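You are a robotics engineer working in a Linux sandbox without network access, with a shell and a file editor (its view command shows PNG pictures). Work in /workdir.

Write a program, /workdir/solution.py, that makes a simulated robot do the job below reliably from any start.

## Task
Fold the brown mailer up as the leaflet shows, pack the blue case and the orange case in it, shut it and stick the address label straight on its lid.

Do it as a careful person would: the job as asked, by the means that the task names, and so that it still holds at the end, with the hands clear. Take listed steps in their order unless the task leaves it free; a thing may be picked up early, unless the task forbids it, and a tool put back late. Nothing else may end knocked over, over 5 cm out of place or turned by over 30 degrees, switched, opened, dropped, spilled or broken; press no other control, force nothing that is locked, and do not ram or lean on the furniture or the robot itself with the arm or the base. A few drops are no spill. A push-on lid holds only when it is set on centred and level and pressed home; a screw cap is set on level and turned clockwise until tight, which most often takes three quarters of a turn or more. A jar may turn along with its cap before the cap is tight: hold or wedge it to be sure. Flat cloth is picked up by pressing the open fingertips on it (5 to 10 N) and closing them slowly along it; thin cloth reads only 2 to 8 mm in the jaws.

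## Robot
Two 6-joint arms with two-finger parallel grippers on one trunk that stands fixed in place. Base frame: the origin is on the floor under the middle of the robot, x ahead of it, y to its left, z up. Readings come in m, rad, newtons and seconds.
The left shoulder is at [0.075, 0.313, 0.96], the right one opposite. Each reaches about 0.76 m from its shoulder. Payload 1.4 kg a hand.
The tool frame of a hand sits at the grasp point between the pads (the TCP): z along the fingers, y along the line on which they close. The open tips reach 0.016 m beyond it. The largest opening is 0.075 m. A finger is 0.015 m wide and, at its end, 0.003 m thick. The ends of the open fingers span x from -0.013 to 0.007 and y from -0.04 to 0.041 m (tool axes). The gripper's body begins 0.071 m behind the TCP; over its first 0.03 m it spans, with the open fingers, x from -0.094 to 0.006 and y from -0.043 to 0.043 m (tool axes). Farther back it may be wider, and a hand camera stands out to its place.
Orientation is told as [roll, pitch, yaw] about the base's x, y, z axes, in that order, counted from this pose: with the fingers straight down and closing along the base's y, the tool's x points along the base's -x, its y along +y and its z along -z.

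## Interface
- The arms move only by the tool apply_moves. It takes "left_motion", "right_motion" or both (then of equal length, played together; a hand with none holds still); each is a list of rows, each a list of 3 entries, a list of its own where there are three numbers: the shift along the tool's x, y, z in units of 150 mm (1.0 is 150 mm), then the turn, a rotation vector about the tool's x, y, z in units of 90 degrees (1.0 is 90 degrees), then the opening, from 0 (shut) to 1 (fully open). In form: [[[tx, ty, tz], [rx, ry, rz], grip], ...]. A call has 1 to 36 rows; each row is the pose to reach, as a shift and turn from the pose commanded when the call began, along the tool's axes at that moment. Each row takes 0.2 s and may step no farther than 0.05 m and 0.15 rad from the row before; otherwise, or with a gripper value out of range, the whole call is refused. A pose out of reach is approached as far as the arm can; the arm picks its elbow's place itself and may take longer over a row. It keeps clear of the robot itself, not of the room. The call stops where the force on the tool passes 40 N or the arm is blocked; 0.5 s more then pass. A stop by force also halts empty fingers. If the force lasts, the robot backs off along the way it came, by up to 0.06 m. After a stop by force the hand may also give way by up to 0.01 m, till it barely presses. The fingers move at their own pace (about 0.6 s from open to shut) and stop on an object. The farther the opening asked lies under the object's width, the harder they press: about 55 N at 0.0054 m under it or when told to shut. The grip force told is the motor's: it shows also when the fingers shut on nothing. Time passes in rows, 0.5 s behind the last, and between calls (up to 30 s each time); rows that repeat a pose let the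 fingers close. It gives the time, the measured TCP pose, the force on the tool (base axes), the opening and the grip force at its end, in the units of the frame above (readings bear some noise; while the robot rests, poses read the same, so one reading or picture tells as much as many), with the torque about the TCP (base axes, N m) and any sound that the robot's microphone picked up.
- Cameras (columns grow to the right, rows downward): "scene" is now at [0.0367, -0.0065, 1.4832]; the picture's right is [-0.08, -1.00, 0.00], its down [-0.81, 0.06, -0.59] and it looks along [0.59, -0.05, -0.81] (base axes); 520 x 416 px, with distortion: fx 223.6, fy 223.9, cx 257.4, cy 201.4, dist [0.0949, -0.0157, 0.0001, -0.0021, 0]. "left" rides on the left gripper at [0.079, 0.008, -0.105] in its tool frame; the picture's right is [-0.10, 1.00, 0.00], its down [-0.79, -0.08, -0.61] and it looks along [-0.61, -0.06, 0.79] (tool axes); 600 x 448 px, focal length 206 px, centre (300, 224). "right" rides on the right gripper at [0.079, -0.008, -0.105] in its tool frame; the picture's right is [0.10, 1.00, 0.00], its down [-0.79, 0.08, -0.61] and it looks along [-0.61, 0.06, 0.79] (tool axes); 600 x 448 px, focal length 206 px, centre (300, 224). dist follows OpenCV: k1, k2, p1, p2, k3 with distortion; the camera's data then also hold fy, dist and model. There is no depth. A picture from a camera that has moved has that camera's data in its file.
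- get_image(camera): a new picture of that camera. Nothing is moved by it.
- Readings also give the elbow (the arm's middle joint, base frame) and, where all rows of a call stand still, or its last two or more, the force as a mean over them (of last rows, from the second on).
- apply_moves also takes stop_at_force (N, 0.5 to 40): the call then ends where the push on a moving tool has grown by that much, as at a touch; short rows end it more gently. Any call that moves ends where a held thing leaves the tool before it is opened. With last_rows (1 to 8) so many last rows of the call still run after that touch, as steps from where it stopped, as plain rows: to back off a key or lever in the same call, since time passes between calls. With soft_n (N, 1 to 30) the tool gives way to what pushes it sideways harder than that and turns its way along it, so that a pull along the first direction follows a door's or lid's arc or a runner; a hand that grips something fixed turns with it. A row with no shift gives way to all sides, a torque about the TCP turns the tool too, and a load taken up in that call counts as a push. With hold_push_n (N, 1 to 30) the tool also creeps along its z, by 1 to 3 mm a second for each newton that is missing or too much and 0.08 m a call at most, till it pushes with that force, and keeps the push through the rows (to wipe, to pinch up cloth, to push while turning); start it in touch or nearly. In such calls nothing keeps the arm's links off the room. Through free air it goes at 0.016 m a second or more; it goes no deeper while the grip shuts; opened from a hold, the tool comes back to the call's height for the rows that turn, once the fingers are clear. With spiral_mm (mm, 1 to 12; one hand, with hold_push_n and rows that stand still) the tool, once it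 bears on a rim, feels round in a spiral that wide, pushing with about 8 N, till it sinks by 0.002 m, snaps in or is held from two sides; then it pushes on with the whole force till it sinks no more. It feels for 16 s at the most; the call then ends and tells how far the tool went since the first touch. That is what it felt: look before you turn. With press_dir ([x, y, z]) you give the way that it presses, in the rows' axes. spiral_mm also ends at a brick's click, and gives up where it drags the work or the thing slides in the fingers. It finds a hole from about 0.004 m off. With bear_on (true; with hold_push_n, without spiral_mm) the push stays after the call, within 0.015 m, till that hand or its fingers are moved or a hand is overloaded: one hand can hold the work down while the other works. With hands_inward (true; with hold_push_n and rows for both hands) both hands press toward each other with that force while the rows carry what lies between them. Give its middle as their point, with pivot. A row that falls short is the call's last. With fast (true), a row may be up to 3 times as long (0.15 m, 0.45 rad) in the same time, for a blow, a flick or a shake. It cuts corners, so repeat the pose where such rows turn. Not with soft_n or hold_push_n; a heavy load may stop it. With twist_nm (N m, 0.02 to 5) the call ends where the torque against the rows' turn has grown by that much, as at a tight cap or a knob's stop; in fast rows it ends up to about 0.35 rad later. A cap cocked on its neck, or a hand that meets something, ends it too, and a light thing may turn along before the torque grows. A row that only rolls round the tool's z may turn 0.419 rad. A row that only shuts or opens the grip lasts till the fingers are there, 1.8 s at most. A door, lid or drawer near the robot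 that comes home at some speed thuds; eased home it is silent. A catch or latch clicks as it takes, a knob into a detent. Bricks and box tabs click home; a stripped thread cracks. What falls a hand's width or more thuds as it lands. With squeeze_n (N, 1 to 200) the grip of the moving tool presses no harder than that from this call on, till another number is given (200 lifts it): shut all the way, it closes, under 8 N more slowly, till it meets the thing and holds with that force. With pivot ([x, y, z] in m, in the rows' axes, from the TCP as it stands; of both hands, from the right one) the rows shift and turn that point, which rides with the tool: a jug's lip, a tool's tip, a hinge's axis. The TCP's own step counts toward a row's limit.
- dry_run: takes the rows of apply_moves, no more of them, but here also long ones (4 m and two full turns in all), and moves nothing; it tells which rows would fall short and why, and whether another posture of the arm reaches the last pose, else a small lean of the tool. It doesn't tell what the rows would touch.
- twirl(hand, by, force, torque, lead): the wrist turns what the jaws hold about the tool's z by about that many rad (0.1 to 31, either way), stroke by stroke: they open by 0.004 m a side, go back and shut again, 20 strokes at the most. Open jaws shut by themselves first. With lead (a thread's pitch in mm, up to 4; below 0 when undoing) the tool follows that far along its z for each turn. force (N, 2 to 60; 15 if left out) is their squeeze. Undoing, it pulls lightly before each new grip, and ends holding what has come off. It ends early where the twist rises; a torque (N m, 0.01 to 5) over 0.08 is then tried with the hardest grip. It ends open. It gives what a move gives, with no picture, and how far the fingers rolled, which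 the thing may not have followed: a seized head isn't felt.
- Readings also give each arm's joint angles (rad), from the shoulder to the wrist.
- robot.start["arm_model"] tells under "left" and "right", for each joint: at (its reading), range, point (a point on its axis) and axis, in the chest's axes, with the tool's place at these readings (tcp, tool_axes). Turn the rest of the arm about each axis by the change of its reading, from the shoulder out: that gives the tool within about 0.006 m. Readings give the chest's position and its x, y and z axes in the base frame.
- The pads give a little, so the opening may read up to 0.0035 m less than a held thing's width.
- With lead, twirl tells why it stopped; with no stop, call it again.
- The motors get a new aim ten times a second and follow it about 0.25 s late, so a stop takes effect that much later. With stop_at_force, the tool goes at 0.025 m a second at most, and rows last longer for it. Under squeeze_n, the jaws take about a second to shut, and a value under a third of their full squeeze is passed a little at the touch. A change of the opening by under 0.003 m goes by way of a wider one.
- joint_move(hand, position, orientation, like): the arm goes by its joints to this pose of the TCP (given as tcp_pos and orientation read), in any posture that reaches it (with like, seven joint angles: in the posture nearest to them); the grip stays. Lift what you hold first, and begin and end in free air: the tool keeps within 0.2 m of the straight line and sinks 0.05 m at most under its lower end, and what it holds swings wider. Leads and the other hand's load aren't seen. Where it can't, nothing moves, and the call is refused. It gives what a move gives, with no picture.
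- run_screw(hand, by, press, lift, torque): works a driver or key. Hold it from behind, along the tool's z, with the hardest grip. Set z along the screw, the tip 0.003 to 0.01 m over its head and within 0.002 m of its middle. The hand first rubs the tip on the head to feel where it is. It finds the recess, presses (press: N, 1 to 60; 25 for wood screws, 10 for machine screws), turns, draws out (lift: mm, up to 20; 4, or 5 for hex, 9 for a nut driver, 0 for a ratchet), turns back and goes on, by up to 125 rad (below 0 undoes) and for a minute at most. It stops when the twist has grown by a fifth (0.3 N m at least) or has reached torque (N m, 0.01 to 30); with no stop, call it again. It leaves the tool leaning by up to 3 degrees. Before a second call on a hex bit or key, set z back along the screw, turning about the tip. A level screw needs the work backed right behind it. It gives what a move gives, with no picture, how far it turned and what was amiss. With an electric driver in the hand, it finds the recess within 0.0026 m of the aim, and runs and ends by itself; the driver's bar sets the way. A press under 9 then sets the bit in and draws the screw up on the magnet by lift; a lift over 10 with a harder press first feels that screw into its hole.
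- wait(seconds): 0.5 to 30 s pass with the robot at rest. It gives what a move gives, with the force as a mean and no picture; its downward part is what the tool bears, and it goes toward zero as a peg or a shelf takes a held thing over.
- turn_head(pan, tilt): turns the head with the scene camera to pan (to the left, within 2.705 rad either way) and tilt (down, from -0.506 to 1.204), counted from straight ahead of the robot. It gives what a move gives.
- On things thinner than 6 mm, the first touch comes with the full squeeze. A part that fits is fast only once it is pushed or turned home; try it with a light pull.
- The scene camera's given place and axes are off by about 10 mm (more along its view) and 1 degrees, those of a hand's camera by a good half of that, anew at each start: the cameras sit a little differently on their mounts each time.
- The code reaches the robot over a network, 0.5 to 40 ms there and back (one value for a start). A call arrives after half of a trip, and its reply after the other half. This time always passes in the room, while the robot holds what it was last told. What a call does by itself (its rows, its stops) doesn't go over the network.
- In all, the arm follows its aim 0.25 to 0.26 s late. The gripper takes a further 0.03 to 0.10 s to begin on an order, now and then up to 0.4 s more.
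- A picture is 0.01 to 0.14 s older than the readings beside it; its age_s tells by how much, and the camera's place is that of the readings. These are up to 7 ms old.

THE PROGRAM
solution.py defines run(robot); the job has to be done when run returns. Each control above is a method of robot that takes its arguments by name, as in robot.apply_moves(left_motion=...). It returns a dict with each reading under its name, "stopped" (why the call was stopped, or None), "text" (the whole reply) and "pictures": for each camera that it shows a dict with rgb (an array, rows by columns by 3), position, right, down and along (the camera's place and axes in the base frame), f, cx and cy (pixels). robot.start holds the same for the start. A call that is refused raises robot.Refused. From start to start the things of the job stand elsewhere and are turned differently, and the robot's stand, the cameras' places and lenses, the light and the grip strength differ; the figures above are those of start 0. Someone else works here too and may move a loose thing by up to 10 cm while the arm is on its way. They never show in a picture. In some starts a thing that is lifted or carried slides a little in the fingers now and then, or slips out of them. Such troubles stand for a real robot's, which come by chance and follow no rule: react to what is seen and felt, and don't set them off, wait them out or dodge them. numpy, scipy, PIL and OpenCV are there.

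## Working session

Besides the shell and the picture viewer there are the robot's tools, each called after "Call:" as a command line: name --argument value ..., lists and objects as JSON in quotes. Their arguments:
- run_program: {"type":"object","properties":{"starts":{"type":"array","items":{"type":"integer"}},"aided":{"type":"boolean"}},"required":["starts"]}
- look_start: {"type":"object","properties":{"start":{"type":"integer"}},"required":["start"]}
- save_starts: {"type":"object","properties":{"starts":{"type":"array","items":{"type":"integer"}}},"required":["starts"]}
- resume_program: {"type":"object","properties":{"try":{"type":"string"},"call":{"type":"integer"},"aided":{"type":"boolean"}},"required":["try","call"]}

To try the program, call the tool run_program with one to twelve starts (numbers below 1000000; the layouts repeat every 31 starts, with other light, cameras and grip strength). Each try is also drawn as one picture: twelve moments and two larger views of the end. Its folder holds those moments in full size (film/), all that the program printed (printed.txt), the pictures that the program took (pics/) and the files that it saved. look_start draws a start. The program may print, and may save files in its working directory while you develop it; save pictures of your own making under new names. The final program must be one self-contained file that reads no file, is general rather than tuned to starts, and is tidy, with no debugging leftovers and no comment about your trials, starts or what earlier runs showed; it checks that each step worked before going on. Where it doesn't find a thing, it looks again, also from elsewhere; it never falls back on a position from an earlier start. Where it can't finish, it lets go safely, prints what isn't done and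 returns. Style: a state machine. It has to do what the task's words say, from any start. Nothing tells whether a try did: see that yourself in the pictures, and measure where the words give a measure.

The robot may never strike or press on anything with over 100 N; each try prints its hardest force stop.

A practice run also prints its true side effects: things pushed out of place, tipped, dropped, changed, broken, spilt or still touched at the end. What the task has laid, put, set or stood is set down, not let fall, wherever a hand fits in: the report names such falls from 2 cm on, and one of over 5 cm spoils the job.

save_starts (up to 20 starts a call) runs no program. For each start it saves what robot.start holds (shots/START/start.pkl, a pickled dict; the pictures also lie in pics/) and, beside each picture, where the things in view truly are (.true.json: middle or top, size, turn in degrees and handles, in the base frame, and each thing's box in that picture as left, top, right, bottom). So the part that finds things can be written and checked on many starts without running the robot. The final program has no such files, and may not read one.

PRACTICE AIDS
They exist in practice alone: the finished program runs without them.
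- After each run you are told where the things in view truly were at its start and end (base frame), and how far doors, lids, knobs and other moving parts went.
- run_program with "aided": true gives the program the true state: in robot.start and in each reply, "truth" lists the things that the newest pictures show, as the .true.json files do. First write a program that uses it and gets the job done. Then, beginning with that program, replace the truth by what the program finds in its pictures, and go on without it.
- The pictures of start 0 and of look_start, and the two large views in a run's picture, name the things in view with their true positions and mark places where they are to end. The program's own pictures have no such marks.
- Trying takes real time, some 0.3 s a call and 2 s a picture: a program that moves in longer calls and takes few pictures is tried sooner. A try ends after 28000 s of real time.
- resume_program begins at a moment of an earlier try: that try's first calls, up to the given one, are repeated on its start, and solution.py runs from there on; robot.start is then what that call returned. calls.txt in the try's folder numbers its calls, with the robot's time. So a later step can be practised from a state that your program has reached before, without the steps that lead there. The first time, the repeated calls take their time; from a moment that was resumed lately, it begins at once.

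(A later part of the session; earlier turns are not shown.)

```bash
cd /workdir; cat src/a_geom.py src/b_rig.py
```

```text
from functools import cached_property

import cv2
import numpy as np
from scipy.ndimage import gaussian_filter1d
from scipy.optimize import least_squares
from scipy.sparse.csgraph import dijkstra
from scipy.spatial.transform import Rotation

# ---------------------------------------------------------------- geometry

TABLE = 0.74
HANDS = ("left", "right")
SIDE = {"left": 1, "right": -1}
OTHER = {"left": "right", "right": "left"}
DOWN = np.diag([-1.0, 1.0, -1.0])
EX, EY, EZ = np.eye(3)
DEG = np.pi / 180


def rot_x(a):
    c, s = np.cos(a), np.sin(a)
    return np.array([[1, 0, 0], [0, c, -s], [0, s, c]])


def rot_y(a):
    c, s = np.cos(a), np.sin(a)
    return np.array([[c, 0, s], [0, 1, 0], [-s, 0, c]])


def rot_z(a):
    c, s = np.cos(a), np.sin(a)
    return np.array([[c, -s, 0], [s, c, 0], [0, 0, 1]])


def rot(vector):
    return cv2.Rodrigues(np.asarray(vector, float))[0]


def rotvec(R):
    return Rotation.from_matrix(R).as_rotvec()


def unit(v):
    v = np.asarray(v, float)
    return v / np.linalg.norm(v)


def wrap(a, period=2 * np.pi):
    return (a + period / 2) % period - period / 2


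def aim(fingers, camera_side):
    """Tool axes with the fingers along one direction and the camera toward another."""
    z = unit(fingers)
    y = unit(np.cross(z, camera_side))
    return np.array([np.cross(y, z), y, z]).T


# ---------------------------------------------------------------- arm kinematics

Q_LOW = np.array([-2.583, -1.536, 0.45, -1.536, 0.035, -2.059])
Q_HIGH = np.array([3.019, 2.059, 3.054, 1.536, 3.107, 2.059])
UPPER, FORE, FORE_BEND = 0.264, np.hypot(0.245, 0.06), np.arctan2(0.06, 0.245)
WRIST = np.array([0.044, 0, 0.1663])
SAG = np.outer([0, 0.002, 0.0017, 0.006, 0.007, 0.008], [10, 8, 4, 4, 8]) * (np.arange(6)[:, None] < [2, 3, 3, 4, 6])


def shoulder(hand):
    return np.array([0.06, 0.3 * SIDE[hand], 0.96])


def joints_for(hand, p, R):
    """Joint angles that give a tool pose, or come nearest to it."""
    s = SIDE[hand]
    w = p - R @ WRIST - shoulder(hand)
    pan = np.arctan2(w[1], w[0])
    M = rot_z(-pan) @ R @ DOWN
    pitch, lean, roll = np.arctan2(M[0, 2], M[2, 2]), -np.arcsin(M[1, 2]), np.arctan2(M[1, 0], M[1, 1])
    r, z = np.hypot(w[0], w[1]) - 0.02 + 0.074 * np.sin(pitch), w[2] + 0.074 * np.cos(pitch)
    bend = np.arccos(np.clip((r * r + z * z - UPPER ** 2 - FORE ** 2) / (2 * UPPER * FORE), -1, 1))
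    q2 = np.arctan2(r, z) - np.arctan2(FORE * np.sin(bend), UPPER + FORE * np.cos(bend))
    q3 = bend + FORE_BEND
    return np.array([-s * pan, q2, q3, pitch - q2 - q3 + np.pi, np.pi / 2 + s * lean, s * roll])


def chain(hand, q):
    """Tool position and axes at some joint angles, with a point on each joint's axis and its direction."""
    s = SIDE[hand]
    R = rot_z(-s * q[0])
    points, axes = [shoulder(hand), shoulder(hand) + R @ [0.02, 0, 0]], [-s * EZ] + [R[:, 1]] * 3
    for angle, link in ((q[1], [0, 0, UPPER]), (q[2] - np.pi / 2, [0.245, 0, 0.06]), (q[3] - np.pi / 2, [0, 0, -0.074])):
        R = R @ rot_y(angle)
        points.append(points[-1] + R @ link)
    axes.append(s * R[:, 0])
    R = R @ rot_x(s * (q[4] - np.pi / 2)) @ rot_z(s * q[5])
    axes.append(s * R[:, 2])
    return points[-1] + R @ DOWN @ WRIST, R @ DOWN, np.array(points + points[-1:]), np.array(axes)


def sagged(hand, q):
    """Joint angles as the arm's own weight bends them."""
    p, R, points, axes = chain(hand, q)
    masses = np.array([(points[1] + points[2]) / 2, (points[2] + points[3]) / 2, points[3], points[4], p - R @ [0.04, 0, 0.11]])
    arms = masses[None] - points[:, None]
    return q + np.sum(SAG * (axes[:, None, 1] * arms[..., 0] - axes[:, None, 0] * arms[..., 1]), 1)


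# ---------------------------------------------------------------- moving the arms

OPENING = 0.075
TIP = 0.016
STIFFNESS = np.array([80.0, 80.0, 80.0, 11.0, 10.0, 10.0])
FRICTION_LAG = np.array([3.0, 7.5, 6.0, 4.5, 4.5, 4.5]) * 1e-3
USUAL_OFFSETS, USUAL_SHIFT = np.array([0, -0.028, 0.005, -0.03, 0, 0]), np.array([-0.004, 0, 0])


class Trouble(Exception):
    """A step could not be done."""


class Way:
    """A waypoint: true tool position and axes, the opening, and the force that the fingertips are to exert."""

    def __init__(self, p, R, grip, push=(0, 0, 0)):
        self.p, self.R, self.grip, self.push = np.array(p, float), R, grip, np.array(push, float)

    def but(self, shift=(0, 0, 0), grip=None, push=None):
        return Way(self.p + shift, self.R, self.grip if grip is None else grip, self.push if push is None else push)

    def toward(self, other, t):
        return Way(self.p + (other.p - self.p) * t, self.R @ rot(rotvec(self.R.T @ other.R) * t),
                   self.grip + (other.grip - self.grip) * t, self.push + (other.push - self.push) * t)


def at_tip(point, R, grip=0.0, finger=0, push=(0, 0, 0)):
    """The waypoint that puts the end of a finger (+1, -1; 0 for their middle) at a point."""
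    return Way(point - R @ [0, finger * grip * OPENING / 2, TIP], R, grip, push)


class Arm:
    """One arm: what it was last told, and how its readings map to where it truly is."""

    def __init__(self, hand, reply):
        self.hand = hand
        self.offsets, self.shift = USUAL_OFFSETS, USUAL_SHIFT
        self.mount_p, self.mount_R = np.zeros(3), np.eye(3)
        self.trend = np.zeros(6)
        self.update(reply)
        self.resync(self.gap / OPENING)

    def update(self, reply):
        h = self.hand
        self.read = (np.array(reply[h + "_tcp_pos"], float),
                     Rotation.from_euler("xyz", reply[h + "_orientation"]).as_matrix() @ DOWN)
        self.force = np.array(reply[h + "_wrist_force"], float)
        self.gap = float(reply[h + "_finger_gap"])

    def resync(self, grip):
        self.told = self.read
        self.goal = Way(*self.pose, min(grip, 1.0))
        self.last_q = joints_for(self.hand, *self.read)

    @property
    def pose(self):
        p, R = chain(self.hand, sagged(self.hand, joints_for(self.hand, *self.read)) + self.offsets)[:2]
        return p + self.shift, R

    @property
    def now(self):
        return Way(*self.pose, min(self.gap / OPENING, 1.0))

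    def tip(self, finger=0):
        p, R = self.pose
        return p + R @ [0, finger * self.gap / 2, TIP]

    def joint_margin(self, way):
        q = joints_for(self.hand, way.p - self.shift, way.R) - self.offsets
        return min((q - Q_LOW).min(), (Q_HIGH - q).min())

    def order(self, way):
        """The pose to command for a waypoint, allowing for the joints' offsets, softness and friction."""
        q = joints_for(self.hand, way.p - self.shift, way.R)
        p, R, points, axes = chain(self.hand, q)
        torque = np.sum(axes * np.cross(p + R[:, 2] * TIP - points, way.push), 1)
        q = 2 * q - sagged(self.hand, q) - self.offsets + torque / STIFFNESS
        self.trend = np.clip(self.trend + (q - self.last_q) / FRICTION_LAG, -1, 1)
        self.last_q = q
        return chain(self.hand, q + self.trend * FRICTION_LAG)[:2]


class Rig:
    """Both arms and the cameras."""

    def __init__(self, robot):
        self.robot = robot
        self.reply = robot.start
        self.arms = {h: Arm(h, robot.start) for h in HANDS}

    def __getitem__(self, hand):
        return self.arms[hand]

    def take(self, reply):
        self.reply = reply
        for arm in self.arms.values():
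            arm.update(reply)
        dev_reply(self, reply)  #DEV

    def move(self, paths, step=0.035, turn=0.11, ramp=2.0, rest=0, **options):
        """Lead one or both hands through waypoints, in step with each other. Tells whether they got there."""
        paths = {h: path if isinstance(path, list) else [path] for h, path in paths.items()}
        last = {h: self[h].goal for h in paths}
        ways = []
        for i in range(max(map(len, paths.values()))):
            goal = {h: path[min(i, len(path) - 1)] for h, path in paths.items()}
            n = max(max(np.linalg.norm(goal[h].p - last[h].p) / step, np.linalg.norm(rotvec(last[h].R.T @ goal[h].R)) / turn,
                        np.linalg.norm(goal[h].push - last[h].push) / ramp) for h in paths)
            n = max(1, int(np.ceil(n - 1e-6)))
            ways += [{h: last[h].toward(goal[h], k / n) for h in paths} for k in range(1, n + 1)]
            last = goal
        rows, before = [], {h: Way(*self[h].told, self[h].goal.grip) for h in paths}
        for way in ways + ways[-1:] * rest:
            row = {h: Way(*self[h].order(way[h]), way[h].grip) for h in paths}
            n = max(max(np.linalg.norm(row[h].p - before[h].p) / 0.049,
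                        np.linalg.norm(rotvec(before[h].R.T @ row[h].R)) / 0.148) for h in paths)
            n = max(1, int(np.ceil(n)))
            rows += [{h: before[h].toward(row[h], k / n) for h in paths} for k in range(1, n + 1)]
            before = row
        for first in range(0, len(rows), 36):
            if not self._play(rows[first:first + 36], options):
                return False
        for h in paths:
            self[h].goal = last[h]
        return True

    def _play(self, rows, options):
        motion = {}
        for h in rows[0]:
            p, R = self[h].told
            motion[h + "_motion"] = [[(R.T @ (row[h].p - p) / 0.15).tolist(), (rotvec(R.T @ row[h].R) / (np.pi / 2)).tolist(),
                                      float(np.clip(row[h].grip, 0, 1))] for row in rows]
        self.take(self.robot.apply_moves(**motion, **options))
        text = self.reply["text"]
        done = self.reply["stopped"] is None and "out of reach" not in text and "robot's body" not in text
        for h, row in rows[-1].items():
            if done:
                self[h].told = row.p, row.R
            else:
                self[h].resync(row.grip)
        return done
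```

```bash
cd /workdir; cat src/c_model.py src/d_plan.py
```

```text
# ---------------------------------------------------------------- shapes of the mailer and the arms

CARD = 0.003
FLOOR_X, FLOOR_Y, EAR_X, WALL = 83.3, 49.4, 80.0, 55.2
LID_X, LID_Y, FLAP_Y = 72.0, 104.7, 200.2


def both_ways(half):
    return half + [(-x, y) for x, y in half[::-1] if x]


def panel_table():
    """Each panel: its parent, a point and the axis of its crease, and its outline in the flat blank (mm)."""
    panels = {
        "floor": (None, (0, FLOOR_Y), -EX, both_ways([(FLOOR_X, -FLOOR_Y), (FLOOR_X, FLOOR_Y)])),
        "front": ("floor", (0, -FLOOR_Y), -EX, both_ways([(0, -93.5), (8, -97), (12, -104), (80, -104), (80, -FLOOR_Y)])),
        "back": ("floor", (0, FLOOR_Y), EX, both_ways([(80, FLOOR_Y), (80, LID_Y)])),
        "lid": ("back", (0, LID_Y), EX, both_ways([(LID_X, LID_Y), (LID_X, FLAP_Y)])),
        "flap": ("lid", (0, FLAP_Y), EX, both_ways([(67.3, FLAP_Y), (67.3, 225), (64.5, 237), (57, 245), (45, 248)]))}
    ear = [(80, 52.7), (120, 52.7), (124.3, 57), (124.3, 87), (100, 101), (80, 102.5)]
    at_sides = {
        "front ear": ("front", EAR_X, [(x, -y) for x, y in ear[::-1]]),
        "back ear": ("back", EAR_X, ear),
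        "outer": ("floor", FLOOR_X, [(FLOOR_X, -51.2), (138.5, -51.2), (138.5, 51.2), (FLOOR_X, 51.2)]),
        "top": ("outer", 138.5, [(138.5, -47), (145, -47), (145, 47), (138.5, 47)]),
        "inner": ("top", 145, [(145, -46.7), (198.3, -44), (198.3, -9), (201, -9), (201, 9), (198.3, 9), (198.3, 44), (145, 46.7)]),
        "wing": ("lid", LID_X, [(72, 107), (80, 108), (90, 113.5), (105, 128.5), (117, 147), (117, 176.5), (72, 193)])}
    for hand in HANDS:
        s = -SIDE[hand]
        for name, (parent, crease, outline) in at_sides.items():
            parent = parent if parent in panels else hand + " " + parent
            panels[hand + " " + name] = (parent, (s * crease, 0), -s * EY, [(s * x, y) for x, y in outline[::s]])
    return {name: (parent, np.array([*point, 500 * CARD]) / 1000, axis, np.array([[x, y, 500 * CARD] for x, y in outline]) / 1000)
            for name, (parent, point, axis, outline) in panels.items()}


PANELS = panel_table()


class Thing:
    """Something on the table: its place in metres, its turns and folds in degrees. Its own points are in millimetres."""

    def __init__(self, **state):
        self.state = state
        self.middle = np.array([self["x"], self["y"], TABLE + self["z"]])
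        self.R = rot_z(self["yaw"] * DEG) @ rot_y(self["roll"] * DEG) @ rot_x(self["pitch"] * DEG)

    def __getitem__(self, name):
        return self.state.get(name, 0.0)

    def but(self, changes=None, **more):
        return type(self)(**self.state | (changes or {}) | more)

    def at(self, x, y, z):
        return self.middle + self.way(x, y, z) / 1000

    def way(self, x, y, z):
        return self.R @ np.array([x, y, z], float)

    def own(self, point):
        return (point - self.middle) @ self.R * 1000

    def placed(self, own, point, yaw):
        """The thing turned to a yaw, with one of its own points at a point of the table."""
        x, y = np.array(point[:2]) - rot_z(yaw * DEG)[:2, :2] @ own / 1000
        return self.but(x=x, y=y, yaw=yaw)

    def toward(self, other, t):
        return self.but(x=self["x"] + (other["x"] - self["x"]) * t, y=self["y"] + (other["y"] - self["y"]) * t,
                        yaw=self["yaw"] + wrap(other["yaw"] - self["yaw"], 360) * t)


class Block(Thing):
    """A box that stands on its middle point."""
    SIZE = np.zeros(3)

    def slabs(self):
        """The plates that it is made of: their axes, origin, outline in their middle plane and thickness."""
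        corners = np.array([(1, -1, 1), (1, 1, 1), (-1, 1, 1), (-1, -1, 1)]) * self.SIZE / 2
        return [(self.R, self.middle, corners, self.SIZE[2])]

    def distance(self, points):
        out = abs((points - self.middle) @ self.R - [0, 0, self.SIZE[2] / 2]) - self.SIZE / 2
        return np.linalg.norm(np.maximum(out, 0), axis=1) + np.minimum(out.max(1), 0)


class Case(Block):
    SIZE = np.array([0.044, 0.078, 0.017])


class Feeder(Block):
    SIZE = np.array([0.12, 0.118, 0.075])


class Label(Block):
    SIZE = np.array([0.05, 0.07, 0.0004])


class Mailer(Thing):
    """The blank with its folds. Its x runs to its right side, its y to the lid. "plate" lifts the floor off the back wall."""

    @cached_property
    def frames(self):
        """For each panel the turn and shift that take it from the flat blank to its place in the room."""
        frames = {None: (self.R, self.middle)}
        for name, (parent, point, axis, _) in PANELS.items():
            R, t = frames[parent]
            angle = self[name] + (self["plate"] if name in ("floor", "back") else 0)
            turn = rot(axis * angle * DEG)
            frames[name] = R @ turn, t + R @ (point - turn @ point)
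        del frames[None]
        return frames

    def slabs(self):
        return [(R, t, PANELS[name][3], CARD) for name, (R, t) in self.frames.items()]

    def on(self, panel, x, y, z=1.5):
        """Where a point of the flat blank is now, and the axes of its panel."""
        R, t = self.frames[panel]
        return R @ [x, y, z] / 1000 + t, R


def polygon_distance(points, outline):
    """Distance of plane points from a polygon, below zero inside it."""
    a, d = outline[None, :, :2], (np.roll(outline, -1, 0) - outline)[None, :, :2]
    w = points[:, None, :2] - a
    t = np.clip(np.sum(w * d, 2) / np.sum(d * d, 2), 0, 1)
    distance = np.linalg.norm(w - t[..., None] * d, axis=2).min(1)
    crossing = ((w[..., 1] < 0) != (w[..., 1] < d[..., 1])) & (w[..., 0] < w[..., 1] * d[..., 0] / (d[..., 1] + 1e-12))
    return np.where(crossing.sum(1) % 2, -distance, distance)


def finger_balls():
    """Balls (x, y, z, radius) that fill one finger, with its pad in the plane y = 0."""
    balls = []
    for z, flare in ((14.5, -7), (11, -11), (6, -16), (0, -21), (-8, -28), (-18, -37), (-30, -49), (-44, -66), (-60, -90)):
        r = min(1.5 + 0.13 * (14.5 - z), 11)
        balls += [(x, r, z, r) for x in np.linspace(flare + r, 6 - r, 2 + int((6 - flare) / (2 * r + 2)))]
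    return np.array(balls + [(x, 11, -78, 13) for x in np.linspace(-81, -7, 4)]) / 1000


FINGER_BALLS = finger_balls()
HAND_BALLS = np.array([(x, y, -86, 16) for x in (-78, -55, -32, -10) for y in (-28, -9, 9, 28)]
                      + [(-44, 0, z, 31) for z in (-112, -135, -160, -185)]
                      + [(x, 0, -105, 12) for x in (0, 20, 40, 60)] + [(82, 0, -115, 27)]) / 1000


def arm_balls(hand, way):
    """Balls that fill an arm at a waypoint."""
    finger = FINGER_BALLS + [0, way.grip * OPENING / 2, 0, 0]
    balls = np.vstack([finger, finger * [1, -1, 1, 1], HAND_BALLS])
    balls[:, :3] = balls[:, :3] @ way.R.T + way.p
    points, axes = chain(hand, joints_for(hand, way.p, way.R))[2:]
    outward = SIDE[hand] * axes[4]
    links = [(*(points[4] + outward * d), 0.033) for d in (0.04, 0.065)] + [(*(points[3] + points[4]) / 2 + outward * 0.035, 0.036)]
    links += [(*(points[3] + (points[2] - points[3]) * t), 0.042 + 0.015 * t) for t in np.linspace(0, 1, 8)]
    return np.vstack([balls, links])


def gap_between(a, b):
    return (np.linalg.norm(a[:, None, :3] - b[None, :, :3], axis=2) - a[:, 3:] - b[:, 3]).min()


# ---------------------------------------------------------------- finding a way through the room

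PARK = {h: Way([0.3, 0.42 * SIDE[h], 1.0], DOWN, 1.0) for h in HANDS}
TRUNK_X, TRUNK_Z = 0.16, 0.87


class Space:
    """What one arm has to keep clear of."""

    def __init__(self, arm, blocks, mailer=None, other=None):
        self.arm, self.hand, self.blocks = arm, arm.hand, dict(blocks)
        self.frames = mailer.frames if mailer else {}
        self.other = arm_balls(OTHER[arm.hand], other) if other else None

    def gaps(self, way):
        """The room that is left at a waypoint, to each thing."""
        balls = arm_balls(self.hand, way)
        points, radius = balls[:, :3], balls[:, 3]
        gaps = {"joints": 0.4 * self.arm.joint_margin(way), "table": (points[:, 2] - radius).min() - TABLE,
                "trunk": (np.maximum(points[:, 0] - TRUNK_X, points[:, 2] - TRUNK_Z) - radius).min() + 0.01}
        for name, block in self.blocks.items():
            gaps[name] = (block.distance(points) - radius).min()
        for name, (R, t) in self.frames.items():
            own = (points - t) @ R
            height = abs(own[:, 2] - CARD / 2)
            near = height - radius < 0.04
            if near.any():
                aside = np.maximum(polygon_distance(own[near], PANELS[name][3]), 0)
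                gaps[name] = (np.hypot(aside, height[near]) - radius[near]).min() - CARD / 2
        if self.other is not None:
            gaps["other arm"] = gap_between(balls, self.other) - 0.01
        return gaps

    def gap(self, way, but=()):
        return min(gap for name, gap in self.gaps(way).items() if name not in but)

    def line(self, a, b):
        """Waypoints from one pose to another: straight for the tool when they are close, else for the joints."""
        qa, qb = joints_for(self.hand, a.p, a.R), joints_for(self.hand, b.p, b.R)
        n = int(max(np.linalg.norm(b.p - a.p) / 0.025, abs(qb - qa).max() / 0.09)) + 1
        steps = np.linspace(0, 1, n + 1)[1:]
        if abs(qb - qa).max() < 0.9 and np.allclose(a.R, b.R):
            return [a.toward(b, t) for t in steps]
        return [Way(*chain(self.hand, qa + (qb - qa) * t)[:2], a.grip + (b.grip - a.grip) * t) for t in steps]

    def route(self, start, goal, margin=0.02):
        """A short clear chain of lines between two poses: by way of poses above and behind them, else of random ones."""
        if self.arm.joint_margin(goal) < -0.02:
            raise Trouble("a pose is out of the %s arm's reach" % self.hand)
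        ends = [(end, min(margin, self.gap(end) - 0.002)) for end in (start, goal)]

        def clear(way):
            return self.gap(way) >= min([margin] + [gap + 0.1 * np.linalg.norm(way.p - end.p) for end, gap in ends])

        detours = [end.but(EZ * up - end.R[:, 2] * back + EY * SIDE[self.hand] * out) for end in (start, goal)
                   for up, back, out in ((0.04, 0, 0), (0, 0.05, 0), (0.04, 0.08, 0), (0.1, 0, 0), (0.05, 0.02, 0.1))]
        detours += [Way([x, y * SIDE[self.hand], z], DOWN, goal.grip) for x, y, z in ((0.3, 0.42, 1.0), (0.33, 0.25, 0.95))]
        nodes, checked = [start, goal], {}
        random = np.random.default_rng(0)
        qa, qb = joints_for(self.hand, start.p, start.R), joints_for(self.hand, goal.p, goal.R)
        for spread in (0.1, 0.2, 0.3, 0.5, 0.7, 0):
            nodes += [way for way in detours if clear(way)]
            ways = self._search(nodes, checked, clear)
            if ways:
                return ways
            detours = [Way(*chain(self.hand, np.clip(qa + (qb - qa) * t + random.normal(0, spread, 6), Q_LOW + 0.08, Q_HIGH - 0.08))[:2],
                           goal.grip) for t in np.clip(random.uniform(-0.3, 1.3, 30), 0, 1)]
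        raise Trouble("the %s arm finds no clear way" % self.hand)

    def _search(self, nodes, checked, clear):
        """The shortest way from the first node to the second, testing lines only as they come into question."""
        joints = np.array([joints_for(self.hand, way.p, way.R) for way in nodes]) * [1.5, 1.5, 1.5, 1, 1, 0.4]
        cost = np.linalg.norm(joints[:, None] - joints, axis=2) + 0.2
        for leg in checked:
            if not checked[leg]:
                cost[leg] = np.inf
        for _ in range(120):
            length, before = dijkstra(cost, indices=0, return_predecessors=True)
            if not np.isfinite(length[1]):
                break
            legs, i = [], 1
            while i:
                legs.insert(0, (before[i], i))
                i = before[i]
            for leg in legs:
                if leg not in checked:
                    ways = self.line(nodes[leg[0]], nodes[leg[1]])
                    order = sorted(range(len(ways)), key=lambda k: (k % 4, k))
                    checked[leg] = ways if all(clear(ways[k]) for k in order) else None
                if not checked[leg]:
                    cost[leg] = np.inf
                    break
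            else:
                return [way for leg in legs for way in checked[leg]]
```

```bash
cd /workdir; cat src/e_see.py
```

```text
# ---------------------------------------------------------------- finding things in pictures

TINTS = {"card": (1, 0.12), "orange": (1, 0.75), "blue": (-1, -0.6), "paper": (-1, 0.15)}


class View:
    """A picture without its distortion, the place and axes of its camera, and what the arms hide in it."""

    def __init__(self, picture, p, R, warmth=None, arms=()):
        self.p, self.R, self.warmth = p, R, warmth
        self.focal = np.array([picture["f"], picture.get("fy", picture["f"])])
        self.centre = np.array([picture["cx"], picture["cy"]])
        self.rgb = np.float32(picture["rgb"])
        self.size = self.rgb.shape[1::-1]
        if "dist" in picture:
            K = np.array([[self.focal[0], 0, self.centre[0]], [0, self.focal[1], self.centre[1]], [0, 0, 1]])
            maps = cv2.initUndistortRectifyMap(K, np.array(picture["dist"], float), None, K, self.size, cv2.CV_32FC1)
            self.rgb = np.maximum(cv2.remap(self.rgb, *maps, cv2.INTER_CUBIC), 0)
        self.open = np.float32(self.rgb.max(2) > 0)
        for ball in arms:
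            depth = self.depth(ball[:3])
            if depth > ball[3] + 0.02:
                radius = (ball[3] + 0.002 + 0.012 * depth) * self.focal[0] * np.linalg.norm(ball[:3] - p) / depth ** 2
                cv2.circle(self.open, tuple(np.int32(self.project(ball[:3]))), int(radius + 1), 0, -1)

    def depth(self, points):
        return (points - self.p) @ self.R[:, 2]

    def project(self, points):
        own = (points - self.p) @ self.R
        return np.clip(own[..., :2] / np.maximum(own[..., 2:], 0.005) * self.focal + self.centre, -3000, 3000)

    @cached_property
    def colour(self):
        """How much more red than blue each pixel holds, how much green beside them, and how bright it is; as logarithms."""
        red, green, blue = cv2.split(np.log(cv2.GaussianBlur(self.rgb, (0, 0), 0.7) + 4))
        return red - blue, green - (red + blue) / 2, green

    @cached_property
    def table_light(self):
        return np.percentile(self.colour[2][abs(self.colour[0] - self.warmth) < 0.04], 70)

    def evidence(self, name):
        """For each pixel, how much it speaks for a thing of a colour."""
        warmth, light = self.colour[0] - self.warmth, self.colour[2] - self.table_light
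        if name == "card":
            return np.where((warmth > 0.12) & (warmth < 0.95), 1.0, -1.0)
        if name == "dark":
            return np.where((warmth < -0.22) & (light < -0.5), 1.0, -0.5)
        if name == "bright":
            return np.where((warmth < -0.08) & (light > -0.25), 1.0, -0.5)
        return np.where((self.tint(name) > 5) & (light > -1.7), 1.5, -0.5)

    def tint(self, name):
        """A picture that is above zero on things of a colour, and blends evenly across their edges."""
        red, green, blue = cv2.split(self.rgb + 4)
        if name == "bright":
            return (green - 0.65 * np.exp(self.table_light)) / 4
        sign, level = TINTS[name]
        return sign * (red * np.exp(-(self.warmth + level) / 2) - blue * np.exp((self.warmth + level) / 2))

    def outline(self, thing):
        """A mask of what a thing would cover."""
        mask = np.zeros(self.size[::-1], np.uint8)
        for R, t, outline, thickness in thing.slabs():
            faces = np.vstack([outline + EZ * thickness / 2, outline - EZ * thickness / 2]) @ R.T + t
            cv2.fillConvexPoly(mask, cv2.convexHull(np.int32(self.project(faces) * 16)), 1, cv2.LINE_8, 4)
        return mask


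def sample(image, pixels):
    pixels = np.float32(pixels)
    rows = pixels.reshape(-1, pixels.shape[-2], 2)
    return cv2.remap(np.float32(image), rows[..., 0], rows[..., 1], cv2.INTER_LINEAR).reshape(pixels.shape[:-1])


def plan_grid(x, y, z, step):
    """Points of a level grid over two ranges."""
    X, Y = np.meshgrid(np.arange(*x, step), np.arange(*y, step), indexing="ij")
    return np.stack([X, Y, np.full_like(X, z)], -1)


def table_warmth(view):
    """The table's colour: the shade that is most common along with that of the card, which is a fixed step warmer."""
    pixels = view.project(plan_grid((0.25, 0.68), (-0.3, 0.35), TABLE, 0.004))
    warmth, _, light = (sample(channel, pixels) for channel in view.colour)
    warmth = warmth[(sample(view.open, pixels) > 0.99) & (light > 4.3)]
    shades = np.arange(-0.1, 0.45, 0.01)
    share = [np.mean(abs(warmth - w) < 0.03) * (np.mean(abs(warmth - w - 0.235) < 0.04) + 0.02) for w in shades]
    return float(np.median(warmth[abs(warmth - shades[np.argmax(share)]) < 0.05]))


def search(view, thing, evidence, turns, x, y, height=0.0, step=0.004):
    """Try a thing at all places of two ranges and at some turns: the best one, and how well the evidence fills it."""
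    reach = max(np.linalg.norm(outline @ R.T + t - thing.middle, axis=1).max() for R, t, outline, _ in thing.slabs()) + 0.03
    n = int(reach / step)
    grid = plan_grid((x[0] - n * step, x[1] + n * step), (y[0] - n * step, y[1] + n * step), TABLE + height, step)
    field = sample(evidence * view.open, view.project(grid))
    near = view.project(plan_grid((-n - 0.01, n), (-n - 0.01, n), 0, 1) * step + [thing["x"], thing["y"], TABLE + height])
    best = (-np.inf, thing, 0.0)
    for turn in turns:
        turned = thing.but(yaw=thing["yaw"] + turn)
        shape = sample(view.outline(turned), near)
        score = cv2.matchTemplate(field, shape, cv2.TM_CCORR)
        i, j = np.unravel_index(score.argmax(), score.shape)
        if score[i, j] > best[0]:
            best = score[i, j], turned.but(x=grid[i + n, j + n, 0], y=grid[i + n, j + n, 1]), score[i, j] / max(shape.sum(), 1)
    return best[1:]


def rim_of(thing, step=0.004):
    """Points along the rims of a thing's plates: the plate's number, the point and the way that the rim runs there."""
    rim = []
    for i, (_, _, outline, _) in enumerate(thing.slabs()):
        for a, b in zip(outline, np.roll(outline, -1, 0)):
            n = int(np.linalg.norm(b - a) / step - 0.5)
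            rim += [(i, *(a + (b - a) * (k + 1) / (n + 1)), *unit(b - a)) for k in range(n)]
    rim = np.array(rim)
    return np.int32(rim[:, 0]), rim[:, 1:4], rim[:, 4:]


def carried(slabs, index, points):
    """Points of plates, taken into the room."""
    R, t = (np.array([slab[k] for slab in slabs])[index] for k in (0, 1))
    return np.einsum("nij,nj->ni", R, points) + t


def skyline(view, thing, rim):
    """The rim points that a view should show against the background: plate, point, and the outward way in the picture."""
    slabs, (index, points, runs) = thing.slabs(), rim
    half = np.array([slab[3] / 2 for slab in slabs])[index, None] * EZ
    here, ahead, above = (view.project(carried(slabs, index, points + d)) for d in (0, runs * 1e-3, half))
    normal = (ahead - here)[:, ::-1] * [1, -1]
    length = np.linalg.norm(normal, axis=1)
    normal = np.vstack([normal, -normal]) / (np.tile(length, 2)[:, None] + 1e-9)
    index, length = np.tile(index, 2), np.tile(length, 2)
    points = np.tile(points, (2, 1)) + np.tile(half, (2, 1)) * np.sign(np.sum(np.tile(above - here, (2, 1)) * normal, 1))[:, None]
    room = carried(slabs, index, points)
    probes = view.project(room)[:, None] + normal[:, None] * np.array([2.0, 3.5])[:, None]
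    depth = view.depth(room)
    keep = (sample(view.outline(thing), probes).max(1) < 0.3) & (sample(view.open, probes).min(1) > 0.99)
    keep &= (depth > 0.04) & (length * depth > 0.25e-3 * view.focal[0])
    return index[keep], points[keep], normal[keep]


def edge_offsets(tint, view, pixels, normals, spans):
    """How far outward of some pixels a colour ends, and whether it does so clearly."""
    steps = np.arange(-int(spans.max()) - 4, int(spans.max()) + 4.1, 0.5)
    lines = pixels[:, None] + normals[:, None] * steps[:, None]
    profile, free = sample(tint, lines), sample(view.open, lines) > 0.99
    level = gaussian_filter1d(profile, 1.5)
    fall = -gaussian_filter1d(profile, 2.0, order=1)
    crossing = (np.roll(level, 4, 1) > 0) & (np.roll(level, -4, 1) < 0) & np.roll(free, 5, 1) & np.roll(free, -5, 1)
    peak = crossing & (fall >= np.roll(fall, 1, 1)) & (fall > np.roll(fall, -1, 1)) & (fall > 0.8) & (abs(steps) <= spans[:, None])
    k = np.clip(np.argmax(peak * np.sqrt(abs(fall)) * np.exp(-(steps / spans[:, None]) ** 2), 1), 1, len(steps) - 2)
    rows = np.arange(len(k))
    a, b, c = fall[rows, k - 1], fall[rows, k], fall[rows, k + 1]
    return steps[k] + 0.25 * np.clip((a - c) / (a - 2 * b + c - 1e-9), -1, 1), peak[rows, k]


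class Fit:
    """A thing laid onto its skyline in some views. free tells what may change in its state, and by about how much."""

    def __init__(self, thing, views, free, colour="card"):
        names, prior = list(free), np.array(list(free.values()), float)
        start, rim = np.array([thing[name] for name in names]), rim_of(thing)
        tints = [view.tint(colour) for view in views]
        shift, information = np.zeros(len(names)), np.eye(len(names))
        self.thing, self.count, self.share = thing, 0, 0.0
        for looseness in (1.0, 0.8, 0.55, 0.35, 0.2, 0.1, 0.05, 0.0):
            rows = self._measure(views, tints, rim, names, prior, looseness)
            if not rows:
                break
            slopes, offsets, found, spans, pixel = (np.concatenate(part) for part in zip(*rows))
            move = np.zeros(len(names))
            for tightness in (0.5, 0.35, 0.25, 0.2, 0.2):
                miss = offsets - slopes @ move
                weight = found / (1 + (miss / np.maximum(spans * tightness, np.maximum(0.7 * pixel, 1.2e-3))) ** 2) ** 2
                weight = weight / np.maximum(spans * tightness, 0.003) ** 2
                information = slopes.T @ (slopes * weight[:, None]) + np.eye(len(names))
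                move = np.linalg.solve(information, slopes.T @ (weight * offsets) - shift)
            shift = shift + move
            self.thing = thing.but(dict(zip(names, start + shift * prior)))
            agrees = found & (abs(offsets - slopes @ move) < np.maximum(pixel, 0.002))
            self.count, self.share = int(agrees.sum()), float(agrees.mean())
        self.spread = dict(zip(names, np.sqrt(np.diag(np.linalg.inv(information))) * prior))

    def _measure(self, views, tints, rim, names, prior, looseness):
        """For each skyline point, in metres across the view: how it moves with the state and where the edge is seen."""
        thing, rows = self.thing, []
        nudged = [thing.but({name: thing[name] + 0.01 * size}).slabs() for name, size in zip(names, prior)]
        for view, tint in zip(views, tints):
            index, points, normals = skyline(view, thing, rim)
            if len(index):
                room = carried(thing.slabs(), index, points)
                pixels, pixel = view.project(room), view.depth(room) / view.focal[0]
                slopes = np.array([np.sum((view.project(carried(slabs, index, points)) - pixels) * normals, 1) for slabs in nudged]).T * 100
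                spans = np.minimum(np.maximum(2.5, 0.003 / pixel) + 2 * looseness * np.linalg.norm(slopes, axis=1), 45)
                offsets, found = edge_offsets(tint, view, pixels, normals, spans)
                rows.append((slopes * pixel[:, None], offsets * pixel, found, spans * pixel, pixel))
        return rows


def fingertips(rgb):
    """The pixels of the two open fingertips in a hand's picture, if they stand against an even, bright ground."""
    grey = rgb.mean(2)
    top, left = 150, 190
    part = grey[top:250, left:410]
    dark, bright = np.percentile(part, 5), np.percentile(part[:60], 60)
    mask = cv2.morphologyEx(np.uint8(part < dark + 0.42 * (bright - dark)), cv2.MORPH_OPEN, np.ones((3, 3), np.uint8))
    labels, tips = cv2.connectedComponents(mask)[1], []
    for columns in (slice(15, 80), slice(145, 205)):
        found = labels[-1, columns][labels[-1, columns] > 0]
        if not len(found):
            return None
        ys, xs = np.nonzero(labels == np.bincount(found).argmax())
        if ys.min() < 8:
            return None
        u, v = int(round(xs[ys <= ys.min() + 1].mean())) + left, ys.min() + top
        patch = grey[v - 6:v + 7, u - 11:u + 12]
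        ground = np.r_[patch[1:4, 5:-5].ravel(), patch[3:8, 3:6].ravel(), patch[3:8, -6:-3].ravel()]
        contrast = np.median(ground) - np.percentile(grey[v + 6:v + 12, u - 5:u + 6], 25)
        if ground.std() >= 0.1 * contrast:
            return None
        cover = np.clip((np.median(ground) - patch[:, 4:-4]) / contrast, -0.2, 1)
        width, solid = cover.sum(1), np.clip(cover - 0.15, 0, 1)
        k = np.argmax(width > 2)
        row = k - (width[k] - 2) / (width[k] - width[k - 1])
        tips.append([u + np.interp(row + 2, np.arange(13), solid @ np.arange(-7, 8) / (solid.sum(1) + 1e-9)), v - 6 + row])
    return np.array(tips)


class Bench:
    """The table as the scene camera sees it: its near edge, and how far points are from whatever else stands on it."""
    X, Y, STEP = (0.08, 0.98), (-0.8, 0.85), 0.005

    def __init__(self, view, things):
        warmth, green, light = view.colour
        bare = (abs(warmth - view.warmth) < 0.075) & (light > view.table_light - 0.7)
        bare &= abs(green - np.median(green[bare])) < 0.05
        grid = plan_grid(self.X, self.Y, TABLE, self.STEP)
        x, y = grid[..., 0], grid[..., 1]
        wide = cv2.morphologyEx(np.uint8(sample(bare, view.project(grid)) > 0.5), cv2.MORPH_OPEN, np.ones((5, 5), np.uint8))
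        columns = wide.sum(0) > 12
        self.edge = np.median(x[wide.argmax(0), 0][columns & (y[0] < 0.5)]) + 0.008
        on_table = (x > self.edge + 0.012) & (y > y[0][columns].min() + 0.02)
        for thing in things:
            bare |= cv2.dilate(view.outline(thing), np.ones((9, 9), np.uint8)) > 0
        taken = on_table & (sample(bare, view.project(grid)) < 0.5)
        _, labels, stats, _ = cv2.connectedComponentsWithStats(np.uint8(taken))
        taken &= stats[labels, cv2.CC_STAT_AREA] > 5
        self.levels = []
        for height, probes in ((0.018, ()), (0.095, (0.015, 0.03, 0.045)), (0.27, (0.07, 0.1, 0.13, 0.16))):
            for z in probes:
                taken &= sample(~bare * view.open, view.project(grid + EZ * z)) > 0.5
            taken &= (x > self.edge + 0.36) | (height < 0.1)
            self.levels.append((height, cv2.distanceTransform(np.uint8(~taken), cv2.DIST_L2, 5).clip(0, 200) * self.STEP))

    def distance(self, points):
        rows, columns = self.levels[0][1].shape
        i = np.clip(np.int32((points[:, 0] - self.X[0]) / self.STEP + 0.5), 0, rows - 1)
        j = np.clip(np.int32((points[:, 1] - self.Y[0]) / self.STEP + 0.5), 0, columns - 1)
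        return np.min([np.hypot(field[i, j], np.maximum(points[:, 2] - TABLE - height, 0)) for height, field in self.levels], 0)
```

```bash
cd /workdir; cat src/f_cell.py; cat dev/hooks.py; cat dev/lib.py
```

```text
# ---------------------------------------------------------------- the robot at its table

CASES = ("blue", "orange")
FINGER_ENDS = np.array([[0.005, -0.039, TIP], [0.005, 0.039, TIP]])
LOOSE = {"x": 0.006, "y": 0.006, "yaw": 3}
ADRIFT = {"x": 0.008, "y": 0.008, "z": 0.012, "yaw": 2, "roll": 3, "pitch": 3}


def lean(tilt, toward):
    """The way that the fingers point when the wrist leans by some degrees toward an azimuth."""
    return rot_z(toward * DEG) @ rot_y(tilt * DEG) @ -EZ


def leanings(tilts, step=20):
    """Tool axes of many kinds, each with how far it leans."""
    return [(tilt, aim(lean(tilt, toward), rot_z(camera * DEG)[:, 0])) for tilt in tilts
            for toward in (range(0, 360, step) if tilt else [0]) for camera in range(0, 360, step)]


def camera_of(picture):
    return np.array(picture["position"], float), np.array([picture["right"], picture["down"], picture["along"]], float).T


class Cell(Rig):
    """The robot together with what it knows of the things on its table."""

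    def __init__(self, robot):
        super().__init__(robot)
        self.mailer = self.bench = self.feeder = self.label = self.scene_camera = None
        self.cases, self.warmth, self.lens = {}, {}, {}
        for hand in HANDS:
            (p, R), (at, axes) = self[hand].read, camera_of(robot.start["pictures"][hand])
            self.lens[hand] = R.T @ (at - p), R.T @ axes

    # ------------------------------------------------------------ going places

    def obstacles(self, but=()):
        things = self.cases | {"feeder": self.feeder, "bench": self.bench}
        return {name: thing for name, thing in things.items() if thing is not None and name not in but}

    def space(self, hand, mailer=None, other=None, but=()):
        return Space(self[hand], self.obstacles(but), None if "mailer" in but else mailer or self.mailer,
                     None if "other arm" in but else other or self[OTHER[hand]].now)

    def run(self, hand, *ways, **options):
        """Lead one hand through waypoints that nothing should stop it on."""
        self.run_both({hand: list(ways)}, **options)

    def run_both(self, paths, **options):
        if not self.move(paths, **options):
            raise Trouble("a move was stopped: %s" % (self.reply["stopped"] or "out of reach"))

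    def go(self, hand, way, margin=0.02, **space):
        """Take a hand to a waypoint through free air."""
        self.run(hand, *self.space(hand, **space).route(self[hand].goal, way, margin), step=0.045, turn=0.14)

    def park(self, *hands):
        for hand in hands or HANDS:
            if np.linalg.norm(self[hand].goal.p - PARK[hand].p) > 0.01:
                self.go(hand, PARK[hand])

    # ------------------------------------------------------------ looking

    def camera_at(self, hand, p, R):
        """Where a hand's camera is when its tool is at a pose."""
        arm, (at, axes) = self[hand], self.lens[hand]
        return p + R @ (arm.mount_p + arm.mount_R @ at), R @ arm.mount_R @ axes

    def look(self, camera="scene"):
        reply = self.robot.get_image(camera=camera)
        picture = reply["pictures"][camera]
        if camera == "scene":
            p, R = self.scene_camera or camera_of(picture)
        else:
            p, R = self.camera_at(camera, *self[camera].pose)
        view = View(picture, p, R, self.warmth.get(camera), np.vstack([arm_balls(h, self[h].now) for h in HANDS]))
        if view.warmth is None:
            view.warmth = self.warmth[camera] = table_warmth(view)
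        dev_view(self, camera, view, reply)  #DEV
        return view

    def find_blank(self, view, free):
        """Look for the flat blank anywhere on the table."""
        rough, _ = search(view, Mailer(x=0.42), view.evidence("card"), range(0, 360, 6), (0.15, 0.7), (-0.35, 0.4), step=0.005)
        return Fit(rough, [view], free)

    def find_case(self, name, view, x=(0.15, 0.78), y=(-0.35, 0.55)):
        start = Case(x=np.mean(x), y=np.mean(y))
        rough, filled = search(view, start, view.evidence(name), range(0, 180, 12), x, y, height=0.012, step=0.003)
        fit = Fit(rough, [view], {"x": 0.004, "y": 0.004, "yaw": 8}, name)
        note("case", name, "filled %.2f" % filled, fit)  #DEV
        return fit.thing if filled > 0.05 and fit.count > 15 and fit.share > 0.55 else None

    def find_label(self, view):
        """The white label on the dark feeder, from which it stands out toward the robot."""
        feeder, filled = search(view, Feeder(x=0.5, y=-0.3), view.evidence("dark"), range(0, 90, 10),
                                (self.bench.edge + 0.07, 0.78), (-0.5, 0.1), height=0.05)
        rough, bright = search(view, Label(x=feeder["x"], y=feeder["y"], z=0.075), view.evidence("bright"), range(-175, 0, 10),
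                               (feeder["x"] - 0.07, feeder["x"]), (feeder["y"] - 0.06, feeder["y"] + 0.06), height=0.075, step=0.003)
        fit = Fit(rough, [view], {"x": 0.004, "y": 0.004, "yaw": 6}, "bright")
        note("label filled %.2f %.2f" % (filled, bright), fit)  #DEV
        if filled < 0.2 or bright < 0.2:
            raise Trouble("the label isn't to be seen")
        self.set_label(fit.thing)

    def set_label(self, label):
        x, y, _ = label.at(0, 48, 0)
        self.label, self.feeder = label, Feeder(x=x, y=y, yaw=label["yaw"])

    def survey(self, view):
        """Find the cases, the label with its feeder and the rest of what stands on the table."""
        for name in CASES:
            self.cases[name] = self.find_case(name, view)
        self.bench = Bench(view, [])
        self.find_label(view)
        things = [thing for thing in (self.mailer, self.feeder, self.label, *self.cases.values()) if thing]
        self.bench = Bench(view, things)

    # ------------------------------------------------------------ learning where the hands and cameras truly are

    def sighting_poses(self, hand, count):
        """Postures as different as can be from which a hand's camera sees much of the blank."""
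        space, random = self.space(hand, other=PARK[OTHER[hand]]), np.random.default_rng(1)
        rim, poses = carried(self.mailer.slabs(), *rim_of(self.mailer, 0.03)[:2]), []
        for _ in range(6000):
            tip = self.mailer.at(0, 40, 0) + random.uniform([-0.17, -0.12, 0.07], [0.12, 0.3, 0.17]) * [1, SIDE[hand], 1]
            way = at_tip(tip, aim(lean(random.uniform(0, 70), random.uniform(0, 360)), random.normal(size=3) * [1, 1, 0]), 1.0)
            at, axes = self.camera_at(hand, way.p, way.R)
            x, y, z = ((rim - at) @ axes).T
            seen = (z > 0.08) & (z < 0.4) & (abs(x) < 1.3 * z) & (y > -z) & (y < 0.25 * abs(x) - 0.1 * z)
            if seen.mean() > 0.5 and space.gap(way) > 0.04:
                poses.append(way)
                if len(poses) == 8 * count:
                    break
        if len(poses) < count:
            raise Trouble("the %s hand finds too few places to look at the blank from" % hand)
        joints = np.array([joints_for(hand, way.p, way.R) for way in poses]) * [1.5, 1, 1, 1, 1.5, 0.7]
        apart = np.linalg.norm(joints[:, None] - joints, axis=2)
        chosen, tour = [apart.sum(1).argmin()], []
        while len(chosen) < count:
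            chosen.append(apart[chosen].min(0).argmax())
        while chosen:
            tour.append(min(chosen, key=lambda k: apart[tour[-1], k] if tour else 0))
            chosen.remove(tour[-1])
        return [poses[k] for k in tour]

    def sight_blank(self, view):
        """The pose of a view's camera in the blank's own frame, or None if the blank isn't well seen."""
        m = self.mailer
        rough, _ = search(view, m, view.evidence("card"), range(-9, 10, 3), (m["x"] - 0.08, m["x"] + 0.08),
                          (m["y"] - 0.08, m["y"] + 0.08), step=0.005)
        fit = Fit(rough, [view], ADRIFT)
        fit = Fit(fit.thing, [view], {name: size / 2 for name, size in ADRIFT.items()})
        note("sight", fit)  #DEV
        if fit.count > 90 and fit.share > 0.8:
            return fit.thing.own(view.p) / 1000, fit.thing.R.T @ view.R

    def calibrate(self, count=16):
        """Work out the errors of the joints and of the cameras' mounts from many pictures of the flat blank."""
        sightings, tips = {h: [] for h in HANDS}, {h: [] for h in HANDS}
        first = self.sight_blank(self.look())
        for hand in HANDS:
            for way in self.sighting_poses(hand, count):
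                self.go(hand, way, margin=0.035)
                view = self.look(hand)
                camera, ends = self.sight_blank(view), fingertips(view.rgb)
                if camera:
                    sightings[hand].append((sagged(hand, joints_for(hand, *self[hand].read)), *camera))
                if ends is not None:
                    tips[hand].append((ends - view.centre) / view.focal)
            self.park(hand)
        scene = self.look()
        last = self.sight_blank(scene)
        dev_save("sightings", (sightings, tips, self.lens, first, last, self.mailer.state))  #DEV
        if not first or not last or np.linalg.norm(first[0] - last[0]) > 0.012:
            raise Trouble("the blank didn't lie still while it was looked at")
        if any(len(sightings[h]) < 6 or not tips[h] for h in HANDS):
            raise Trouble("the hands' cameras saw too little")
        self.solve_errors(sightings, tips)
        self.scene_camera = self.mailer.at(*last[0] * 1000), self.mailer.R @ last[1]

    def solve_errors(self, sightings, tips):
        def adopt(values):
            for arm, v in zip(self.arms.values(), values[3:].reshape(2, 15)):
                arm.offsets, arm.shift, arm.mount_p, arm.mount_R = v[:6], v[6:9], v[9:12], rot(v[12:])
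            self.mailer = self.mailer.but(x=values[0], y=values[1], yaw=values[2])

        def misses(values):
            adopt(values)
            out = [(values - usual) / spread]
            for hand, arm in self.arms.items():
                for q, at, axes in sightings[hand]:
                    p, R = chain(hand, q + arm.offsets)[:2]
                    p, R = self.camera_at(hand, p + arm.shift, R)
                    turn = rotvec(R @ (self.mailer.R @ axes).T)
                    out += [(p - self.mailer.at(*at * 1000) + np.cross(turn, -EZ * at[2])) / 0.001, turn / (0.3 * DEG)]
                p, R = self.camera_at(hand, np.zeros(3), np.eye(3))
                ends = (FINGER_ENDS - p) @ R
                out.append((ends[:, :2] / ends[:, 2:] - np.median(tips[hand], 0)).ravel() / 0.0015)
            return np.concatenate(out)

        usual = np.r_[self.mailer["x"], self.mailer["y"], self.mailer["yaw"], np.tile(np.r_[USUAL_OFFSETS, USUAL_SHIFT, np.zeros(6)], 2)]
        spread = np.r_[0.03, 0.03, 3, np.tile([0.012, 0.02, 0.02, 0.05, 0.03, 0.03] + [0.012] * 3 + [0.008] * 3 + [0.012] * 3, 2)]
        solution = least_squares(misses, usual, x_scale=spread, loss="soft_l1", f_scale=1.5, max_nfev=25)
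        adopt(solution.x)
        note("solved rms %.2f" % np.sqrt(np.mean(solution.fun ** 2)), *[(np.degrees(a.offsets), a.shift * 1e3, a.mount_p * 1e3) for a in self.arms.values()])  #DEV
        for arm in self.arms.values():
            arm.goal = arm.now


# ---- development hooks
import pickle, time, os, traceback
np.set_printoptions(precision=1, suppress=True, linewidth=250)
LOG = open('log.txt', 'a')
TRUTH, CLOCK, VIEWS = {}, [0.0], []
def true_state(name):
    t = TRUTH.get(name)
    return t and dict(x=t['centre'][0], y=t['centre'][1], yaw=t['yaw'])
def true_folds():
    return {n[13:].replace('wall top','top').replace(' wall','').replace('lid wing','wing').replace('tuck ',''): t['now'] for n, t in TRUTH.items() if 'now' in t and 'mailer' in n}
short = lambda n: ''.join(w[0] for w in n.split()) if ' ' in n else n
def show(a):
    if isinstance(a, Fit): return '%s n%d/%.2f' % (show(a.thing), a.count, a.share) + ' sd ' + ' '.join('%.1f' % (v * (1000 if k in 'xyz' else 1)) for k, v in a.spread.items())
    if isinstance(a, Thing): return '<' + ' '.join('%s %.0f' % (short(k), v * (1000 if k in ('x', 'y', 'z') else 1)) for k, v in a.state.items() if not isinstance(a, Mailer) or k in ('x', 'y', 'z', 'yaw', 'roll', 'pitch', 'plate', 'front', 'back', 'lid', 'flap')) + '>'
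    if isinstance(a, float): return '%.3f' % a
    return str(a).replace('array', '').replace('\n', '')
def note(*a): print('%4.0f' % CLOCK[0], *map(show, a), file=LOG, flush=True)
def dev_truth(reply):
    if 'truth' in reply: TRUTH.update({t['name']: t for t in reply['truth']})
def dev_reply(rig, reply):
    CLOCK[0] = reply.get('time', CLOCK[0]); dev_truth(reply)
    for l in reply['text'].split('\n'):
        if l and (':' not in l or any(k in l for k in ('reach', 'sound', 'heard', 'click', 'stop'))) and 'so far' not in l: note('   >>', l[:200])
def dev_view(cell, camera, view, reply):
    dev_truth(reply)
    if 'truth' in reply or True:
        v = dict(view.__dict__); v['rgb'] = cv2.imencode('.png', np.uint8(np.clip(view.rgb + .5, 0, 255)))[1]; v['open'] = cv2.imencode('.png', np.uint8(view.open))[1]
        n = len(VIEWS); VIEWS.append(camera); view.number = n
        with open('views.pkl', 'ab') as f: pickle.dump(dict(n=n, t=CLOCK[0], camera=camera, view=v, belief=cell.mailer and cell.mailer.state, truth=dict(TRUTH)), f)
def dev_save(name, data): pickle.dump(data, open(name + '.pkl', 'wb'))
def freeze(o):
    if isinstance(o, Thing): return ('thing', type(o).__name__, o.state)
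    if isinstance(o, (Way, Arm, Bench)): return ('object', type(o).__name__, freeze(o.__dict__))
    if isinstance(o, dict): return {k: freeze(v) for k, v in o.items() if k not in ('robot', 'reply')}
    if isinstance(o, list): return [freeze(v) for v in o]
    return o
def thaw(o):
    if isinstance(o, tuple) and o and isinstance(o[0], str) and o[0] == 'thing': return globals()[o[1]](**o[2])
    if isinstance(o, tuple) and o and isinstance(o[0], str) and o[0] == 'object':
        x = object.__new__(globals()[o[1]]); x.__dict__.update(thaw(o[2])); return x
    if isinstance(o, dict): return {k: thaw(v) for k, v in o.items()}
    if isinstance(o, list): return [thaw(v) for v in o]
    return o
def dev_keep(cell, name):
    dev_save(name, freeze(cell.__dict__)); note('kept', name, cell.reply['time'])
def compare(cell, tag=''):
    o = [tag]
    for name, t in (('brown mailer', cell.mailer), ('blue case', cell.cases.get('blue')), ('orange case', cell.cases.get('orange')), ('address label', cell.label)):
        s = true_state(name)
        if s and t: o.append('%s %.0f %.0f %.1f' % (name[:4], (t['x'] - s['x']) * 1e3, (t['y'] - s['y']) * 1e3, wrap(t['yaw'] - s['yaw'], 180)))
    note('belief-truth', *o)
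import sys,os,glob,pickle,json,time
exec(compile(''.join(open(f).read() for f in sorted(glob.glob('/workdir/src/[a-y]_*.py')))+open('/workdir/dev/hooks.py').read().replace("open('log.txt', 'a')","sys.stdout"),'lib','exec'))
def overlay(view,things,scale=1,crop=None):
    im=cv2.resize(np.uint8(np.clip(view.rgb[...,::-1]*(0.7+0.3*view.open[...,None]),0,255)),None,fx=scale,fy=scale,interpolation=cv2.INTER_CUBIC); U=[]
    for t,col in things:
        i,p,n=skyline(view,t,rim_of(t)); u=(view.project(carried(t.slabs(),i,p))+.5)*scale-.5 if len(i) else []; U+=list(u)
        for q in u: cv2.circle(im,tuple(np.int32(q*8)),5,col,-1,cv2.LINE_AA,3)
    if crop and U:
        U=np.array(U); c=(U.min(0)+U.max(0))/2; s=max(np.ptp(U[:,0])/crop[0],np.ptp(U[:,1])/crop[1])*1.25; s=max(s,.6)
        im=cv2.warpAffine(im,np.array([[1/s,0,crop[0]/2-c[0]/s],[0,1/s,crop[1]/2-c[1]/s]]),crop,flags=cv2.INTER_AREA)
    elif crop: im=cv2.resize(im,crop)
    return im
def sheet(ims,n=5,f='/workdir/my/a.png',names=None):
    ims=[i.copy() for i in ims]
    for i,t in zip(ims,names or []): cv2.putText(i,str(t),(3,14),0,.45,(0,255,0),1)
    while len(ims)%n: ims.append(ims[0]*0)
    cv2.imwrite(f,np.vstack([np.hstack(ims[i:i+n]) for i in range(0,len(ims),n)]))
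def rundir(n): return sorted(glob.glob('/workdir/runs/%03d_*'%n[0]+str(n[1]) if isinstance(n,tuple) else '/workdir/runs/%03d_*'%n))[0]
def load_views(d):
    out=[]
    with open(d+'/views.pkl','rb') as f:
        while True:
            try: r=pickle.load(f)
            except EOFError: return out
            v=object.__new__(View); v.__dict__.update(r['view']); v.rgb=np.float32(cv2.imdecode(v.rgb,-1)); v.open=np.float32(cv2.imdecode(v.open,-1)); r['view']=v; out.append(r)
def load_cell(path,cls=None):
    c=object.__new__(cls or globals().get('Job',Cell)); c.__dict__.update(thaw(pickle.load(open(path,'rb')))); return c
```

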